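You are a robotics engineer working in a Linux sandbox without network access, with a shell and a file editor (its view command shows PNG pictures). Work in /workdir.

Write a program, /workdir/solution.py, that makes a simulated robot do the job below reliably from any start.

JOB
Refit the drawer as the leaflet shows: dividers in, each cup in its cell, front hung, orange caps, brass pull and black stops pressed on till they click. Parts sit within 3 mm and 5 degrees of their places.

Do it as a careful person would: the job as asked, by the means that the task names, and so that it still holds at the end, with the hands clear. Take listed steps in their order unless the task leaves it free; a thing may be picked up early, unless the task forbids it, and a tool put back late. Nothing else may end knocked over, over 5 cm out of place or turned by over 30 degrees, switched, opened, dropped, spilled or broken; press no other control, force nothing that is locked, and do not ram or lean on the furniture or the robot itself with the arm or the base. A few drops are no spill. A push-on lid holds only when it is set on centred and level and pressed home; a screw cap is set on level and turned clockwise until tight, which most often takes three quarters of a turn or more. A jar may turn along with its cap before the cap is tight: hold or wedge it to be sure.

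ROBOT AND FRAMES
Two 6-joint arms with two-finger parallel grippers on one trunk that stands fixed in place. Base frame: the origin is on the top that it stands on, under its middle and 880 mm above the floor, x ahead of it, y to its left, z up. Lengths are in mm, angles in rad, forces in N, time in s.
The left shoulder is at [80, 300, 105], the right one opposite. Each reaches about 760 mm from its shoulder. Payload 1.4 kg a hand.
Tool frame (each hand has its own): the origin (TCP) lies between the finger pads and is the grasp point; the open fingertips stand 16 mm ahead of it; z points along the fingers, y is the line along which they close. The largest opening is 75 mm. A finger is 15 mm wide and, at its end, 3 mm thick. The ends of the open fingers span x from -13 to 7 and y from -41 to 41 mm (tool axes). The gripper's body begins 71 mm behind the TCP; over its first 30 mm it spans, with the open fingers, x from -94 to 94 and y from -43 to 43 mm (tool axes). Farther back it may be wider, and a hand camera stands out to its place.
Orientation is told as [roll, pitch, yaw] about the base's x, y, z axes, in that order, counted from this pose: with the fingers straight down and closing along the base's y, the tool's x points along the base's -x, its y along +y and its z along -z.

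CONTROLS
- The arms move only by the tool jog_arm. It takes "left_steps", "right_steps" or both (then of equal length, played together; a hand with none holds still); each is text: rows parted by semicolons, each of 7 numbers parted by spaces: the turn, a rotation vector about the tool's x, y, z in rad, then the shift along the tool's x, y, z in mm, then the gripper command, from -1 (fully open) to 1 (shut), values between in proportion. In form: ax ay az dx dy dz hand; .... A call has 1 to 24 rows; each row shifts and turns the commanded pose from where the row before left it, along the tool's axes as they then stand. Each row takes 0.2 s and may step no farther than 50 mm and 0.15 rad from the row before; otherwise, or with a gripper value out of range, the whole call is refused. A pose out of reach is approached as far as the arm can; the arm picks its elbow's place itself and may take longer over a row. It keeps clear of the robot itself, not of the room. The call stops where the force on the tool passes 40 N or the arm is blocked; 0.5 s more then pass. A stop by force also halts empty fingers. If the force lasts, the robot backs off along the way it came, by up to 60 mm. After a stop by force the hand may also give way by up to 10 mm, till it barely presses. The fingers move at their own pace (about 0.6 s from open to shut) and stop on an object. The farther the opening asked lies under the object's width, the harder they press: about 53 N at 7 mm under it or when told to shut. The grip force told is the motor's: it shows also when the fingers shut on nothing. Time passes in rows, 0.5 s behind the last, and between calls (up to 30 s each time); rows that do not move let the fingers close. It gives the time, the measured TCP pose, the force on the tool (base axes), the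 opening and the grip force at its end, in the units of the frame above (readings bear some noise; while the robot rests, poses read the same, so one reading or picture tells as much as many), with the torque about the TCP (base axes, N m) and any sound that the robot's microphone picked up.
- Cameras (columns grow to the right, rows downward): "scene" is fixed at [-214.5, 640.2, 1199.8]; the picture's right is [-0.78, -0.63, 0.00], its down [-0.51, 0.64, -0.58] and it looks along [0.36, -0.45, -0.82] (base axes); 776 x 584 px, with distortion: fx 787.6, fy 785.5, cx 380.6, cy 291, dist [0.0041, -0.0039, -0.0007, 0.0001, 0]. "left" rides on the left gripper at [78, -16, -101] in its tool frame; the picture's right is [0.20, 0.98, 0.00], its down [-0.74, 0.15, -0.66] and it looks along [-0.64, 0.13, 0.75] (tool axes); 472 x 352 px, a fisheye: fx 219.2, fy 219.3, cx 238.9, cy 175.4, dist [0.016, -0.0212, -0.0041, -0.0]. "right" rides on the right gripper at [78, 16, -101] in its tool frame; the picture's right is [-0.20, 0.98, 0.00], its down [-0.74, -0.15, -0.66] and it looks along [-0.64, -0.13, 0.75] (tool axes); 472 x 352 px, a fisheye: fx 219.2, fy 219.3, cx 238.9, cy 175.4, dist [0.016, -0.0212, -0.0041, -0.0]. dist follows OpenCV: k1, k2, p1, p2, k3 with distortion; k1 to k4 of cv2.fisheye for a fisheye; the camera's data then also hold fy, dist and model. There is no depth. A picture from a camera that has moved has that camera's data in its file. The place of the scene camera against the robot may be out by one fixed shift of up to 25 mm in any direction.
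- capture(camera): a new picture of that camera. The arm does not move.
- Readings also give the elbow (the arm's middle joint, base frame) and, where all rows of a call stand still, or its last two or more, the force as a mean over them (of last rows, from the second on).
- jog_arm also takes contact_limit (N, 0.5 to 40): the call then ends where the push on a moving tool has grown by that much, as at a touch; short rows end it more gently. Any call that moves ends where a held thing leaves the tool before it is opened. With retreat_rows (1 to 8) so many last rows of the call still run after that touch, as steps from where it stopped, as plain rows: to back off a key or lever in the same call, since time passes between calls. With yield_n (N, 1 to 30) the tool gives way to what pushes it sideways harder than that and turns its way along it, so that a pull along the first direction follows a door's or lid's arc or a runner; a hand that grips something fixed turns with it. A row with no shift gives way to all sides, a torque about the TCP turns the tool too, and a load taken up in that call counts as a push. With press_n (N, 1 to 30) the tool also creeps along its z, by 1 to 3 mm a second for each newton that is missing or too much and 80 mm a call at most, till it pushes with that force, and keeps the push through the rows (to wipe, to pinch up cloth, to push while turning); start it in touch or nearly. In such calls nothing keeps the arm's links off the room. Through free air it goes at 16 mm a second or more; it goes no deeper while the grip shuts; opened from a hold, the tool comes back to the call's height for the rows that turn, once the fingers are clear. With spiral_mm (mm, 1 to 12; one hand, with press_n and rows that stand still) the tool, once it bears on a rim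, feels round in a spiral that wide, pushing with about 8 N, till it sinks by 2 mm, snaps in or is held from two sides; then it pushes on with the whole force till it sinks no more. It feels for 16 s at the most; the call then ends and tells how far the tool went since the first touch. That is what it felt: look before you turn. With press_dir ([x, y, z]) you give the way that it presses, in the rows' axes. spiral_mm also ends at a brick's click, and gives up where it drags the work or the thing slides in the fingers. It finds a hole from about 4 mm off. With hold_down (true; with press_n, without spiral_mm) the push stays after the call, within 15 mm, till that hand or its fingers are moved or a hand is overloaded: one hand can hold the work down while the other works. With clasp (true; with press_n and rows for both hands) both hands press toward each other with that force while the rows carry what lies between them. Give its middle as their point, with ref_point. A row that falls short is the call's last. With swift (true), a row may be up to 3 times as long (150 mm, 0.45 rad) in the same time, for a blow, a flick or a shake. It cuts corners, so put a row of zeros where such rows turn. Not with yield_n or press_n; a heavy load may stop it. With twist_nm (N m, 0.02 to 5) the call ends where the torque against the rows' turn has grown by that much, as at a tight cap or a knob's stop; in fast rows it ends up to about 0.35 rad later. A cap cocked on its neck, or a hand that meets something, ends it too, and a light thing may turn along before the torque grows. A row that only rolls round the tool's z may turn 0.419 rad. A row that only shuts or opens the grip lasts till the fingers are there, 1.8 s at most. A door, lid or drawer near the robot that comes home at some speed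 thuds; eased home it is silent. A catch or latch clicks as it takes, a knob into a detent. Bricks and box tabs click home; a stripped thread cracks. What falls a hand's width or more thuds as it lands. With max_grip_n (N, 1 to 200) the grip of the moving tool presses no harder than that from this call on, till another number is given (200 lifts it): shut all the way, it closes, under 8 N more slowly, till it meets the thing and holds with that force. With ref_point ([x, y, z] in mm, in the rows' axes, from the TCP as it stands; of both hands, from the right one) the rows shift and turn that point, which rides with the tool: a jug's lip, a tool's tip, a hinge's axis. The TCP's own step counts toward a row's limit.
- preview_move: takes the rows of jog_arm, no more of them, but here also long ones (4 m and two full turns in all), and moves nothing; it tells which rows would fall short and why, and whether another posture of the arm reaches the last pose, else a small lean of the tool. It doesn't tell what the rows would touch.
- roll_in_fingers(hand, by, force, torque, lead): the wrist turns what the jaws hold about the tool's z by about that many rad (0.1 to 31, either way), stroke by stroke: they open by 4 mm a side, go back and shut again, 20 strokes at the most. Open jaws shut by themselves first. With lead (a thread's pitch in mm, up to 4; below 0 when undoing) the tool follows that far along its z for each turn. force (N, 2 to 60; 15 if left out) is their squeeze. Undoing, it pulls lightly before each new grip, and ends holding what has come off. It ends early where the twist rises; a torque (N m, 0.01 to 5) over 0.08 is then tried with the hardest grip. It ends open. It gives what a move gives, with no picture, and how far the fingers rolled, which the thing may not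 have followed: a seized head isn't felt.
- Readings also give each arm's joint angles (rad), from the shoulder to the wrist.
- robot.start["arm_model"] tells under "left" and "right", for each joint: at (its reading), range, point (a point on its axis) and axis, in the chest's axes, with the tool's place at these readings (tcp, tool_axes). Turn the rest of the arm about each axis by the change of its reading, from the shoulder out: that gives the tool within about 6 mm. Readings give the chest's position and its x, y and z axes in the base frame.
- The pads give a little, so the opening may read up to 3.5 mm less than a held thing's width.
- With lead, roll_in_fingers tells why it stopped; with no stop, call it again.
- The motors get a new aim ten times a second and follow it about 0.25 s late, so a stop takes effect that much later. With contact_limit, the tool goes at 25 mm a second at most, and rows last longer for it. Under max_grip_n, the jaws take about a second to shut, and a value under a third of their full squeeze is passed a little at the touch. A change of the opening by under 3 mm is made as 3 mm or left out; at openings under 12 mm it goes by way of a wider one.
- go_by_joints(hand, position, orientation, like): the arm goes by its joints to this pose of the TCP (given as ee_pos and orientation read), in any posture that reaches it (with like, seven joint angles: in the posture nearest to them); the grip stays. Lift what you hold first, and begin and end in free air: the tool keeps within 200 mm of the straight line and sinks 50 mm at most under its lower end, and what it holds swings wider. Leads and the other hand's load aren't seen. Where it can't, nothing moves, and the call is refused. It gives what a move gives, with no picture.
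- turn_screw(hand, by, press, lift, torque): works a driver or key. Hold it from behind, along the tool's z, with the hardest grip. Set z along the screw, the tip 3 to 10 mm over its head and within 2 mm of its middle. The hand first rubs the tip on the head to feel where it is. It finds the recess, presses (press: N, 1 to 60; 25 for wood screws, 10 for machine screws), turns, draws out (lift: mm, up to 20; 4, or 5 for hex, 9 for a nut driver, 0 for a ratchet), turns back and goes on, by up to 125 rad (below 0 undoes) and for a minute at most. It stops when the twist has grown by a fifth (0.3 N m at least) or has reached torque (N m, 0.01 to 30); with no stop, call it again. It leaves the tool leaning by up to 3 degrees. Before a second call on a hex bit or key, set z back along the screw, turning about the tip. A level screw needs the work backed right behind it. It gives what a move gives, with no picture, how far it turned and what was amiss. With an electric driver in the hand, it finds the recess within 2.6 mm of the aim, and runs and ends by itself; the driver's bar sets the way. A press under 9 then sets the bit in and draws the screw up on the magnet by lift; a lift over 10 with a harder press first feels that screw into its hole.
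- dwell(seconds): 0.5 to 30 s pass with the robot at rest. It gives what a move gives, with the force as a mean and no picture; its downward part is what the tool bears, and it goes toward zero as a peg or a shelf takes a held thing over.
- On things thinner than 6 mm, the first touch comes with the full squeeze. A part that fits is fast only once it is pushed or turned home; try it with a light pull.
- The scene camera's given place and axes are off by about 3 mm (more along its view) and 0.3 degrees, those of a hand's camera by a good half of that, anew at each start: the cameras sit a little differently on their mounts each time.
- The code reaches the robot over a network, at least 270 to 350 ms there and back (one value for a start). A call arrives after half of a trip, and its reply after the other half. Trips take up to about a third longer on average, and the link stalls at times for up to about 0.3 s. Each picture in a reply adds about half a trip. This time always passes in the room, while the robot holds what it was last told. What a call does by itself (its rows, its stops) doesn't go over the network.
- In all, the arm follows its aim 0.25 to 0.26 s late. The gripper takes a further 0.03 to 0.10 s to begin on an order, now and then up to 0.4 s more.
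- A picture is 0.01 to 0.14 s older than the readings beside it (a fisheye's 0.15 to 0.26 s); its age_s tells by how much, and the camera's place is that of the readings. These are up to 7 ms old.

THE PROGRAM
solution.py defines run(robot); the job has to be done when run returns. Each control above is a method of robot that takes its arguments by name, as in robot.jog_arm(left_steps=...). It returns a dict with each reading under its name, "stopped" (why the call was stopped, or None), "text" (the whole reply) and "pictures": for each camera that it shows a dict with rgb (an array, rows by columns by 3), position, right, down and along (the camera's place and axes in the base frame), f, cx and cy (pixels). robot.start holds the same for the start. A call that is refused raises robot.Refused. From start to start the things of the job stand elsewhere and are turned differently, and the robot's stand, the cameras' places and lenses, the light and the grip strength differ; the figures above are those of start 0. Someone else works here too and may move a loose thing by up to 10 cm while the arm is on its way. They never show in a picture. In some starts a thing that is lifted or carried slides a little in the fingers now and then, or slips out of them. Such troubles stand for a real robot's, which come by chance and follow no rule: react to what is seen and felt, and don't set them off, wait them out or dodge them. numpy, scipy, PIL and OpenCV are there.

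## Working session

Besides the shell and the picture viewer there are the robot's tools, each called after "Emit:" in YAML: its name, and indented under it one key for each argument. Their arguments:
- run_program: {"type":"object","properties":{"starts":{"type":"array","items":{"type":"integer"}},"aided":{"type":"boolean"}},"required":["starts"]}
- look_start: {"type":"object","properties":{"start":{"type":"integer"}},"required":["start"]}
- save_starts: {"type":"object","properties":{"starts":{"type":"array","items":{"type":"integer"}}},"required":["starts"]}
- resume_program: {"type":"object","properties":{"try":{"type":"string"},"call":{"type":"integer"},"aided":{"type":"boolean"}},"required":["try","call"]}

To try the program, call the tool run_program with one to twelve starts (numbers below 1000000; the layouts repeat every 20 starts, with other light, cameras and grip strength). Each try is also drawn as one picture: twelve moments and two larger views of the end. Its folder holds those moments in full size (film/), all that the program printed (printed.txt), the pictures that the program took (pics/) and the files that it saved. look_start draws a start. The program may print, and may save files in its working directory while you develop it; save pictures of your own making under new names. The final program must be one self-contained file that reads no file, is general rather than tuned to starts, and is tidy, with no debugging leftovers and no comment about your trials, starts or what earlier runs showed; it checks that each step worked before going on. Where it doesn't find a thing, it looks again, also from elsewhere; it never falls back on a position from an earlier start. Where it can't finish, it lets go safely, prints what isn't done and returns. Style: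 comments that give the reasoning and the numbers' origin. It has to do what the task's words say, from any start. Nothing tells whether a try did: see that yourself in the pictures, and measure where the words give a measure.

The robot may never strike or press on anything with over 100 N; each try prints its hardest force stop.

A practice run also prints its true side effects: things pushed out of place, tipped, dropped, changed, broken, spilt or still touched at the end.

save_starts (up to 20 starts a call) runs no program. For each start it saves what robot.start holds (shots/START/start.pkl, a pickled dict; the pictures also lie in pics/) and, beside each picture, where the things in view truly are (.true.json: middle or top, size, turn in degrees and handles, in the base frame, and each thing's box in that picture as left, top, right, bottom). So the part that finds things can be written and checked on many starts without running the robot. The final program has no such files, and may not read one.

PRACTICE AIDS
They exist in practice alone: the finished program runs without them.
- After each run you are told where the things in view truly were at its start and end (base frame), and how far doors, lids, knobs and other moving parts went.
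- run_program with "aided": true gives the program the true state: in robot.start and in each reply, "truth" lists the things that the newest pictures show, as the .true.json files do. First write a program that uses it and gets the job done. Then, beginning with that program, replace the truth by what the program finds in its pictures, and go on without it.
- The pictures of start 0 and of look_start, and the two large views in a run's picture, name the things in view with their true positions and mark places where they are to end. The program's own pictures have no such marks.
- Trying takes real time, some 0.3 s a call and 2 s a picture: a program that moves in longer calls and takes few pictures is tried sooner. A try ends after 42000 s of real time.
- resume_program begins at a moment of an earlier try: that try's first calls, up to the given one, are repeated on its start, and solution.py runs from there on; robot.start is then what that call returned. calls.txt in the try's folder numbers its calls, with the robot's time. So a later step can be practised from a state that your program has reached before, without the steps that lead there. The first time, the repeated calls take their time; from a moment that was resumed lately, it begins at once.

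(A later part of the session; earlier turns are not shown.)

```bash
cd /workdir && ls && wc -l src/*.py && cat mk.py && cat src/a_geometry.py src/b_kit.py
```

```text
dev
layouts.txt
mk.py
pics
runs
shots
solution.py
src
src_bak1
start0
v
  177 src/a_geometry.py
  234 src/b_kit.py
  214 src/c_vision.py
  357 src/d_arm.py
  259 src/e_bench.py
  221 src/f_skills.py
   66 src/g_job.py
 1528 total
# mk.py final | mk.py dev STEPS [resume_run step] [-v] [-xFILE]
import sys,glob,pickle,zlib,base64
a=[x for x in sys.argv[1:] if not x.startswith('-')]
src=''.join(open(f).read() for f in sorted(glob.glob('src/*.py')))
if a[0]=='dev':
    res=''
    if len(a)>2:
        st=pickle.load(open(glob.glob('runs/%s*/log.pkl'%a[2])[0],'rb'))['states'][int(a[3])]; print('resume at call',pickle.loads(st)['n']); res=base64.b64encode(zlib.compress(st)).decode()
    src+=open('dev/wrap.py').read()+'\nSTEPS=%s\nVERBOSE=%s\nRESUME=%r\n'%(a[1],'-v' in sys.argv,res)
    for x in sys.argv:
        if x.startswith('-x'): src+=open(x[2:]).read()
compile(src,'s','exec'); open('solution.py','w').write(src)
import itertools

import cv2
import numpy as np
from scipy.fft import fft2, ifft2
from scipy.ndimage import gaussian_filter1d, maximum_filter, uniform_filter1d
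from scipy.spatial.transform import Rotation

inv = np.linalg.inv
norm = np.linalg.norm
RNG = np.random.default_rng(0)
SIDES = (-1, 1)


class Setback(Exception):
    """A step did not work; the caller may look again and try anew."""


# ---------------------------------------------------------------- poses
# Poses are 4 x 4 matrices, and most helpers also take stacks of them.

def frame(shift=(0, 0, 0), turn=(0, 0, 0)):
    """The pose with this shift and this rotation vector."""
    shift, turn = np.broadcast_arrays(np.asarray(shift, float), np.asarray(turn, float))
    pose = np.zeros(shift.shape[:-1] + (4, 4))
    rotation = Rotation.from_rotvec(turn.reshape(-1, 3).copy())
    pose[..., :3, :3] = rotation.as_matrix().reshape(shift.shape + (3,))
    pose[..., :3, 3] = shift
    pose[..., 3, 3] = 1
    return pose


def upright(x, y, z, yaw=0.0):
    return frame((x, y, z), (0, 0, yaw))


def raised(pose, height):
    return frame((0, 0, height)) @ pose


def turn_of(matrix):
    return Rotation.from_matrix(matrix.reshape(-1, 3, 3)).as_rotvec().reshape(matrix.shape[:-1])


def gap(a, b):
    """Shift and turn, in the outer frame's axes, that take pose a to pose b."""
    turn = turn_of(b[..., :3, :3] @ np.swapaxes(a[..., :3, :3], -1, -2))
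    return np.concatenate([b[..., :3, 3] - a[..., :3, 3], turn], -1)


def motion(step, centre):
    """The rigid motion that turns by step[3:] about centre and shifts by step[:3]."""
    return frame(centre + step[:3], step[3:]) @ frame(-centre)


def straight(a, b):
    """Poses on the straight way from a to b, at most 8 mm apart; a itself is left out."""
    step = gap(a, b)
    shares = np.linspace(0, 1, int(norm(step[:3]) / 8) + 2)[1:, None]
    return frame(a[:3, 3] + shares * step[:3], shares * step[3:]) @ frame(-a[:3, 3]) @ a


def unit(vectors):
    return vectors / norm(vectors, axis=-1, keepdims=True)


def carry(pose, points):
    return points @ np.swapaxes(pose[..., :3, :3], -1, -2) + pose[..., None, :3, 3]


DOWN = frame(turn=(0, np.pi, 0))        # the tool with its fingers straight down


def hand_pose(point, yaw, tilt):
    """Fingers down, leaning about their closing line so that they point away from the camera."""
    return (frame(point, np.multiply.outer(yaw, (0, 0, 1)))
            @ frame(turn=np.multiply.outer(tilt, (0, -1, 0))) @ DOWN)


# ---------------------------------------------------------------- things

class Thing:
    """A rigid body: edges to match in pictures, and blocks that hide and obstruct."""

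    def __init__(self, name):
        self.name = name
        self.pose = np.eye(4)
        self.lines = np.zeros((0, 2, 3))    # short straight pieces of its edges
        self.posts = []                     # round uprights (ends, radius): their outline depends on the eye
        self.blocks = np.zeros((0, 6, 4))   # convex solids, six planes each
        self.corners = np.zeros((0, 8, 3))
        self.skin = np.zeros((0, 3))        # points along the blocks' edges

    def line(self, *points):
        """Edges through the points, in pieces short enough to look straight in a fisheye."""
            ends = np.linspace(a, b, max(1, round(norm(np.subtract(a, b)) / 12)) + 1)
            self.lines = np.concatenate([self.lines, np.stack([ends[:-1], ends[1:]], 1)])

    def ring(self, x, y, z, radius):
        angles = np.linspace(0, 2 * np.pi, 13 if radius > 5 else 7)
        reach = radius / np.cos(angles[1] / 2)      # so that each piece touches the circle
        self.line(*[(x + reach * np.cos(a), y + reach * np.sin(a), z) for a in angles])

    def block(self, xs, ys, zs, end_xs=None, end_ys=None, spacing=12):
        """A box; with end_xs or end_ys it tapers to these ranges at its second z."""
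        ranges = (xs, ys), (end_xs or xs, end_ys or ys)
        corners = np.array([(ranges[k][0][i], ranges[k][1][j], zs[k])
                            for i, j, k in np.ndindex(2, 2, 2)], float).reshape(2, 2, 2, 3)
        middle = corners.mean((0, 1, 2))
        planes, skin = [], [self.skin]
        for axis in range(3):
            faces = np.moveaxis(corners, axis, 0).reshape(2, 4, 3)
            for face in faces:
                normal = np.cross(face[3] - face[0], face[2] - face[1])
                normal *= np.sign(normal @ (face[0] - middle)) / norm(normal)
                planes.append([*normal, -normal @ face[0]])
            skin += [np.linspace(a, b, int(norm(a - b) / spacing) + 2) for a, b in zip(*faces)]
        self.blocks = np.concatenate([self.blocks, [planes]])
        self.corners = np.concatenate([self.corners, corners.reshape(1, 8, 3)])
        skin = np.concatenate(skin)
        self.skin = skin[np.unique(np.round(skin / 2), axis=0, return_index=True)[1]]

    def box(self, xs, ys, zs):
        """A block with all its edges."""
        self.block(xs, ys, zs)
        for z in zs:
            self.line(*[(xs[i], ys[j], z) for i, j in ((0, 0), (0, 1), (1, 1), (1, 0), (0, 0))])
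        for x, y in itertools.product(xs, ys):
            self.line((x, y, zs[0]), (x, y, zs[1]))

    def post(self, x, y, zs, radius):
        self.posts.append((np.array([(x, y, z) for z in zs]), radius))
        half = 0.7 * radius                         # a square inside the circle
        self.block((x - half, x + half), (y - half, y + half), zs)

    def edges(self, eye):
        """Its edge pieces in the kit's frame, with the posts' outlines as seen from eye."""
        eye = carry(inv(self.pose), eye[None])[0]
        pieces = [self.lines]
        for ends, radius in self.posts:
            x, y, _ = eye - ends.mean(0)
            spread = np.arccos(radius / max(np.hypot(x, y), radius))
            pieces += [[ends + (radius * np.cos(a), radius * np.sin(a), 0)]
                       for a in np.arctan2(y, x) + np.array([-spread, spread])]
        return carry(self.pose, np.concatenate(pieces))

    def solids(self):
        return self.blocks @ inv(self.pose)


def solids_of(things):
    return np.concatenate([thing.solids() for thing in things])


def room(points, solids):
    """For each point its distance from the nearest solid, a little short at corners."""
    planes = np.swapaxes(solids, 0, 1).astype(np.float32)
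    flat = points.reshape(-1, 3).astype(np.float32)
    outside = flat @ planes[0, :, :3].T + planes[0, :, 3]
    for plane in planes[1:]:
        np.maximum(outside, flat @ plane[:, :3].T + plane[:, 3], out=outside)
    return outside.min(1).reshape(points.shape[:-1])


def hidden(points, eye, solids):
    """Which points lie behind a solid. These shrink a little, so as not to hide their own edges."""
    enter = np.zeros((len(points), len(solids)), np.float32)
    leave = np.ones_like(enter)
    for plane in np.swapaxes(solids, 0, 1):
        here = (points @ plane[:, :3].T + plane[:, 3] + 0.15).astype(np.float32)
        fall = here - (plane[:, :3] @ eye + plane[:, 3] + 0.15).astype(np.float32)
        cut = here / np.where(np.abs(fall) < 1e-6, 1e-6, fall)
        enter = np.where(fall > -1e-6, np.maximum(enter, cut), enter)
        leave = np.where(fall > -1e-6, leave, np.minimum(leave, cut))
    return (enter < leave).any(1)


# ---------------------------------------------------------------- the kit
# Sizes are the kit's own, in mm. The kit's frame has its origin on the table under the
# drawer's middle, x toward the drawer's back and z up.

BOARD, FLOOR, RIM = 16.0, 30.0, 85.8        # heights: work board, drawer floor, wall tops
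BOARD_MIDDLE, BOARD_HALF = np.array([43, 0]), np.array([190, 430])
LONG_GROOVES, SHORT_GROOVES = (34, -34), (-90, -30, 30, 90)
FRONT_STUDS = [(-87, -126), (-87, 126)]
BACK_STUDS = [(108, -120), (108, 120)]
FRONT_STUD_TOP, BACK_STUD_TOP = 99.0, 95.0

# The parts' colours in the hand cameras, as logarithms: red over green, blue over green, brightness.
COLOURS = dict(red=(1.07, -0.13, 4.0), blue=(-0.46, 0.54, 4.0), yellow=(0.3, -1.1, 4.3),
               white=(0.05, -0.08, 4.9), orange=(0.47, -0.58, 4.9), black=(0.08, -0.04, 4.1),
               brass=(0.24, -0.64, 4.8), sage=(-0.03, -0.12, 5.2), walnut=(0.33, -0.27, 4.4))
COLOUR_SCATTER = np.array([0.08, 0.1, 0.35])


def spans(half, cuts, width):
    """What is left of -half..half between cuts of this width."""
    ends = [-half] + [c + s * width / 2 for c in sorted(cuts) for s in SIDES] + [half]
    return list(zip(ends[::2], ends[1::2]))


def make_drawer():
    """200 x 300 inside; 8 mm walls lined with 4 mm plates, whose 6.6 mm gaps are the grooves."""
    drawer = Thing("drawer")
    outline = [(112, 162), (112, -162), (-112, -162), (-112, 162), (112, 162)]
    for z in (24, RIM):
        drawer.line(*[(x, y, z) for x, y in outline])
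    drawer.block((-112, 112), (-162, 162), (BOARD, FLOOR))
    for x, y in outline[1:]:
        drawer.line((x, y, 24), (x, y, RIM))
    for s in SIDES:
        drawer.block((104 * s, 112 * s), (-162, 162), (FLOOR, RIM))
        drawer.block((-112, 112), (154 * s, 162 * s), (FLOOR, RIM))
        for a, b in spans(150, SHORT_GROOVES, 6.6):
            drawer.block((100 * s, 104 * s), (a, b), (FLOOR, RIM - 2))
            drawer.line((100 * s, a, RIM - 5), (100 * s, a, FLOOR), (100 * s, b, FLOOR),
                        (100 * s, b, RIM - 5))
            drawer.line((100 * s, a + 3, RIM), (100 * s, b - 3, RIM))
        for a, b in spans(100, LONG_GROOVES, 6.6):
            drawer.block((a, b), (150 * s, 154 * s), (FLOOR, RIM - 2))
            drawer.line((a, 150 * s, RIM - 5), (a, 150 * s, FLOOR), (b, 150 * s, FLOOR),
                        (b, 150 * s, RIM - 5))
            drawer.line((a + 3, 150 * s, RIM), (b - 3, 150 * s, RIM))
        # The corner blocks that carry the front's studs.
        drawer.block((-100, -75), (114 * s, 150 * s), (FLOOR, RIM))
        drawer.line((-75, 114 * s, FLOOR), (-75, 114 * s, RIM))
        for z in (FLOOR, RIM):
            drawer.line((-100, 114 * s, z), (-75, 114 * s, z), (-75, 150 * s, z))
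    for x, y in FRONT_STUDS:
        drawer.post(x, y, (RIM, FRONT_STUD_TOP - 2), 2.9)
    for x, y in BACK_STUDS:
        drawer.post(x, y, (RIM, BACK_STUD_TOP - 2), 2.9)
    return drawer


def make_board():
    """The work board with the blocks that hold the drawer and the leaflet's plinth."""
    board = Thing("board")
    board.block((-147, 210), (-430, 430), (0, BOARD))
    board.line((-147, -430, BOARD), (-147, 430, BOARD))
    board.block((-1000, 1000), (-1000, 1000), (-50, 0))
    board.block((124, 300), (-199.3, 199.3), (BOARD, 60))
    for s in SIDES:
        board.line((124, 199.3 * s, 60), (124, 199.3 * s, BOARD), (200, 199.3 * s, BOARD))
        board.box((-87, -37), (162 * s, 174.3 * s), (BOARD, 40.5))
        board.box((43, 93), (162 * s, 174.3 * s), (BOARD, 40.5))
        board.block((-122, -112), (85 * s, 135 * s), (BOARD, 25))
    return board


def make_leaflet():
    """It leans back by 30 degrees; its frame has z up the sheet and x into it."""
    leaflet = Thing("leaflet")
    leaflet.block((0, 10), (-210.8, 210.8), (0, 300))
    leaflet.line((0, -210.8, 280), (0, -210.8, 0), (0, 210.8, 0), (0, 210.8, 280))
    leaflet.pose = frame((127.2, 0, 64.5), (0, np.pi / 6, 0))
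    return leaflet


def make_hand(opening):
    """A gripper in its tool frame: wedge fingers that flare on the side away from the camera."""
    hand = Thing("hand")
    for s in SIDES:
        def across(thickness):
            return s * opening / 2, s * (opening / 2 + thickness)
        hand.block((-6, 5), across(3), (16, 0), (-13, 7), across(6), spacing=6)
        hand.block((-13, 7), across(6), (0, -45), (-47, 10), across(19), spacing=8)
        hand.block((-47, 10), across(19), (-45, -72), (-94, 11), across(27), spacing=20)
    hand.block((-94, 3), (-46, 46), (-72, -100), spacing=30)
    hand.block((-76, -12), (-32, 32), (-100, -260), spacing=60)
    return hand


class Part(Thing):
    """A thing to fit. Its frame has z up and its origin in the middle of its underside."""

    def __init__(self, name, size, colour):
        super().__init__(name)
        self.size, self.colour = np.array(size, float), COLOURS[colour]
        # Errors of place are judged at its marks, and its colour at its patches.
        self.marks = np.array([(i, j, 0) for i in SIDES for j in SIDES]) * self.size / 2
        self.patches = np.vstack([self.marks * share for share in (0, 0.25, 0.5)]) + (0, 0, size[2])
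        self.turns = (0, np.pi)         # turns about z that leave it looking the same
        self.squeeze = 200              # N; 200 is the full grip
        self.weight = 0.3               # N
        self.stands = (0,)              # how far above the board it may be stored
        self.holders = Thing("holders")     # what it is stored in, which stays behind
        self.movable = False            # it stands free, so that someone may shift it
        self.push_fit = False
        self.grips = []                 # tool pose in its frame, width between the pads, tilt
        self.lift = size[2] + 22        # so far up it is clear of its neighbours
        self.gate = RIM - FLOOR         # how far above its place it may first catch on something
        self.entry = None               # poses against its place: it arrives, is measured, goes in
        self.found = False              # its pose is known well enough to keep clear of it
        self.known = False              # its pose is measured and it has not been touched since
        self.placed = False

    def add_grips(self, height, ahead, widths, tilts):
        """Grips from above. The point of the pads that is so far ahead of the tool's origin
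        comes to this height; widths maps the hand's yaw to the part's width that way."""
        self.grips += [(hand_pose((0, 0, height), yaw, tilt) @ frame((0, 0, -ahead)), width, tilt)
                       for yaw, width in widths.items() for tilt in tilts]

    def set_entry(self, *waypoints):
        """Waypoints are a shift along its x, a height over the gate, and a dip of its x end."""
        self.entry = np.array([frame((x, 0, self.gate + z), (0, dip, 0)) for x, z, dip in waypoints])


def make_divider(name, length, notches, notch_z):
    """6 x 36 mm strips with 6.6 mm notches that reach half way, from notch_z."""
    part = Part(name, (length, 6, 36), "walnut")
    part.block((-length / 2, length / 2), (-3, 3), (18, 36 - notch_z))
    for y in (-3, 3):
        part.line((-length / 2, y, notch_z), (-length / 2, y, 36 - notch_z),
                  (length / 2, y, 36 - notch_z), (length / 2, y, notch_z))
    for a, b in spans(length / 2, notches, 6.6):
        part.block((a, b), (-3, 3), (18, notch_z))
        part.line(*[(x, y, notch_z) for x, y in ((a, -3), (b, -3), (b, 3), (a, 3), (a, -3))])
    for x, y in itertools.product(notches, (-3, 3)):
        part.line((x - 3.3, y, notch_z), (x - 3.3, y, 18), (x + 3.3, y, 18), (x + 3.3, y, notch_z))
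    for s in SIDES:
        part.line((s * length / 2, -3, 36 - notch_z), (s * length / 2, 3, 36 - notch_z))
    part.patches[:, 2] -= 6
    part.add_grips(27, 0, {0: 6, np.pi: 6}, (0.18, 0.26, 0.35, 0.44))
    # Level, it has only 1 mm to spare at either end. So one end goes in first, aimed at the
    # middle of its 4 mm deep groove, and is pushed to that groove's bottom to clear the other.
    dip = 12 / length
    part.set_entry((-1, 32, dip), (-1, 12, dip), (-1, 0, dip), (2.5, 0, dip), (2.5, -7, 0))
    return part


def make_cup(colour):
    """Thin-walled, with rounded corners; it narrows by 2.8 mm a side toward its foot."""
    part = Part(colour + " cup", (60, 52, 52), colour)
    for x, y in ((30, 22), (26, 26)):
        part.block((2.8 - x, x - 2.8), (2.8 - y, y - 2.8), (0, 51), (-x, x), (-y, y))
    for x, y, z in ((30.3, 26.3, 52), (27.8, 23.8, 52), (27.3, 23.3, 0)):
        for s in SIDES:
            part.line((4 - x, s * y, z), (x - 4, s * y, z))
            part.line((s * x, 4 - y, z), (s * x, y - 4, z))
    for i, j in itertools.product(SIDES, SIDES):
        ends = np.linspace((23.4 * i, 19.4 * j, 2), (26.2 * i, 22.2 * j, 50), 4)
        part.posts += [(ends[k:k + 2], 4) for k in range(3)]
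    part.squeeze, part.movable = 14, True
    # The fingertips stay above the dividers, whose tops are 16 mm under a seated cup's rim.
    part.add_grips(47, 10, {0: 52, np.pi: 52, np.pi / 2: 60, -np.pi / 2: 60}, (0, 0.15, 0.3, 0.45))
    part.set_entry((0, 26, 0), (0, 6, 0), (0, -8, 0))
    return part


def make_plug(name, colour, diameter, height, bevel, stud):
    """A cap or a stop: round, with a hole from below."""
    part = Part(name, (diameter, diameter, height), colour)
    part.post(0, 0, (0.5, height - bevel), diameter / 2)
    part.ring(0, 0, 0.3, diameter / 2)
    part.ring(0, 0, height - bevel / 2, (diameter - bevel) / 2)
    part.marks = np.array([(0, 0, 0), (0, 0, height)])
    part.turns = np.arange(12) * np.pi / 6
    part.weight, part.movable, part.push_fit = 0.05, True, True
    # The fingertips stay 4 mm above its underside, so that they don't land before it is home.
    part.add_grips(9.5, 11, {yaw: diameter for yaw in part.turns}, (0, 0.15, 0.3))
    part.gate = stud
    part.set_entry((0, 32, 0), (0, 5, 0), (0, -6, 0))
    return part


BRACKET_UNDERSIDE, BRACKET_TOP = 56.8, 59.6     # above the front's lower edge


def make_front():
    """The front panel, with two brackets toward x and two pins for the pull."""
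    part = Part("front", (18, 360, 85), "sage")
    part.box((-9, 9), (-180, 180), (0, 85))
    for s in SIDES:
        part.box((9, 44), (115 * s, 137 * s), (BRACKET_UNDERSIDE, BRACKET_TOP))
        part.box((9, 11.5), (115 * s, 137 * s), (BRACKET_TOP, 77))
        part.ring(34, 126 * s, BRACKET_TOP, 3.4)
        part.post(0, 22 * s, (85, 91), 2)
        part.holders.block((-15, 15), (86 * s, 104 * s), (0, 26))
    part.turns, part.weight = (0,), 3.0
    # The fingertips stay above the drawer's front wall, which ends 28 mm under the hung front's top.
    part.add_grips(78, 0, {np.pi / 2: 18, -np.pi / 2: 18}, (0, 0.15, 0.3, 0.45))
    # It comes from ahead of the drawer and is laid against its wall, which squares it to the studs.
    part.lift, part.gate = 45, FRONT_STUD_TOP - RIM
    part.set_entry((-22, 18, 0), (-4, 6, 0), (2, 5, 0), (2, -7, 0))
    return part


PULL_HOLES, PULL_SEAT = 6.8, 10.0       # where its holes are in x, and its seat above its lips' ends


def make_pull():
    """A channel with 2.5 mm lips. Its thick half, with two holes, lies on the front's top edge."""
    part = Part("brass pull", (40.4, 72, 15.6), "brass")
    part.block((-20.2, 20.2), (-36, 36), (13, 15.6))
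    part.block((-2.5, 20.2), (-36, 36), (PULL_SEAT, 15.6))
    profile = [(-20.2, 15.6), (-20.2, 0), (-17.7, 0), (-17.7, 13), (-2.5, 13), (-2.5, PULL_SEAT),
               (17.7, PULL_SEAT), (17.7, 0), (20.2, 0), (20.2, 15.6), (-20.2, 15.6)]
    for s in SIDES:
        part.block((17.7 * s, 20.2 * s), (-36, 36), (0, 13))
        part.line(*[(x, 36 * s, z) for x, z in profile])
        part.ring(PULL_HOLES, 22 * s, 15.6, 2.6)
        for z in (0, 15.6):
            part.line((20.2 * s, -36, z), (20.2 * s, 36, z))
    part.holders.block((-2, 16), (-30, 30), (-6, PULL_SEAT))
    part.turns, part.weight, part.stands, part.push_fit = (0,), 1.0, (6, 0), True
    part.add_grips(8, 9, {np.pi / 2: 40.4, -np.pi / 2: 40.4}, (-0.3, -0.15, 0, 0.15, 0.3))
    part.gate = 7                       # the pins stand 7 mm over the hung front
    part.set_entry((0, 25, 0), (0, 8, 0), (0, -5, 0))
    return part
```

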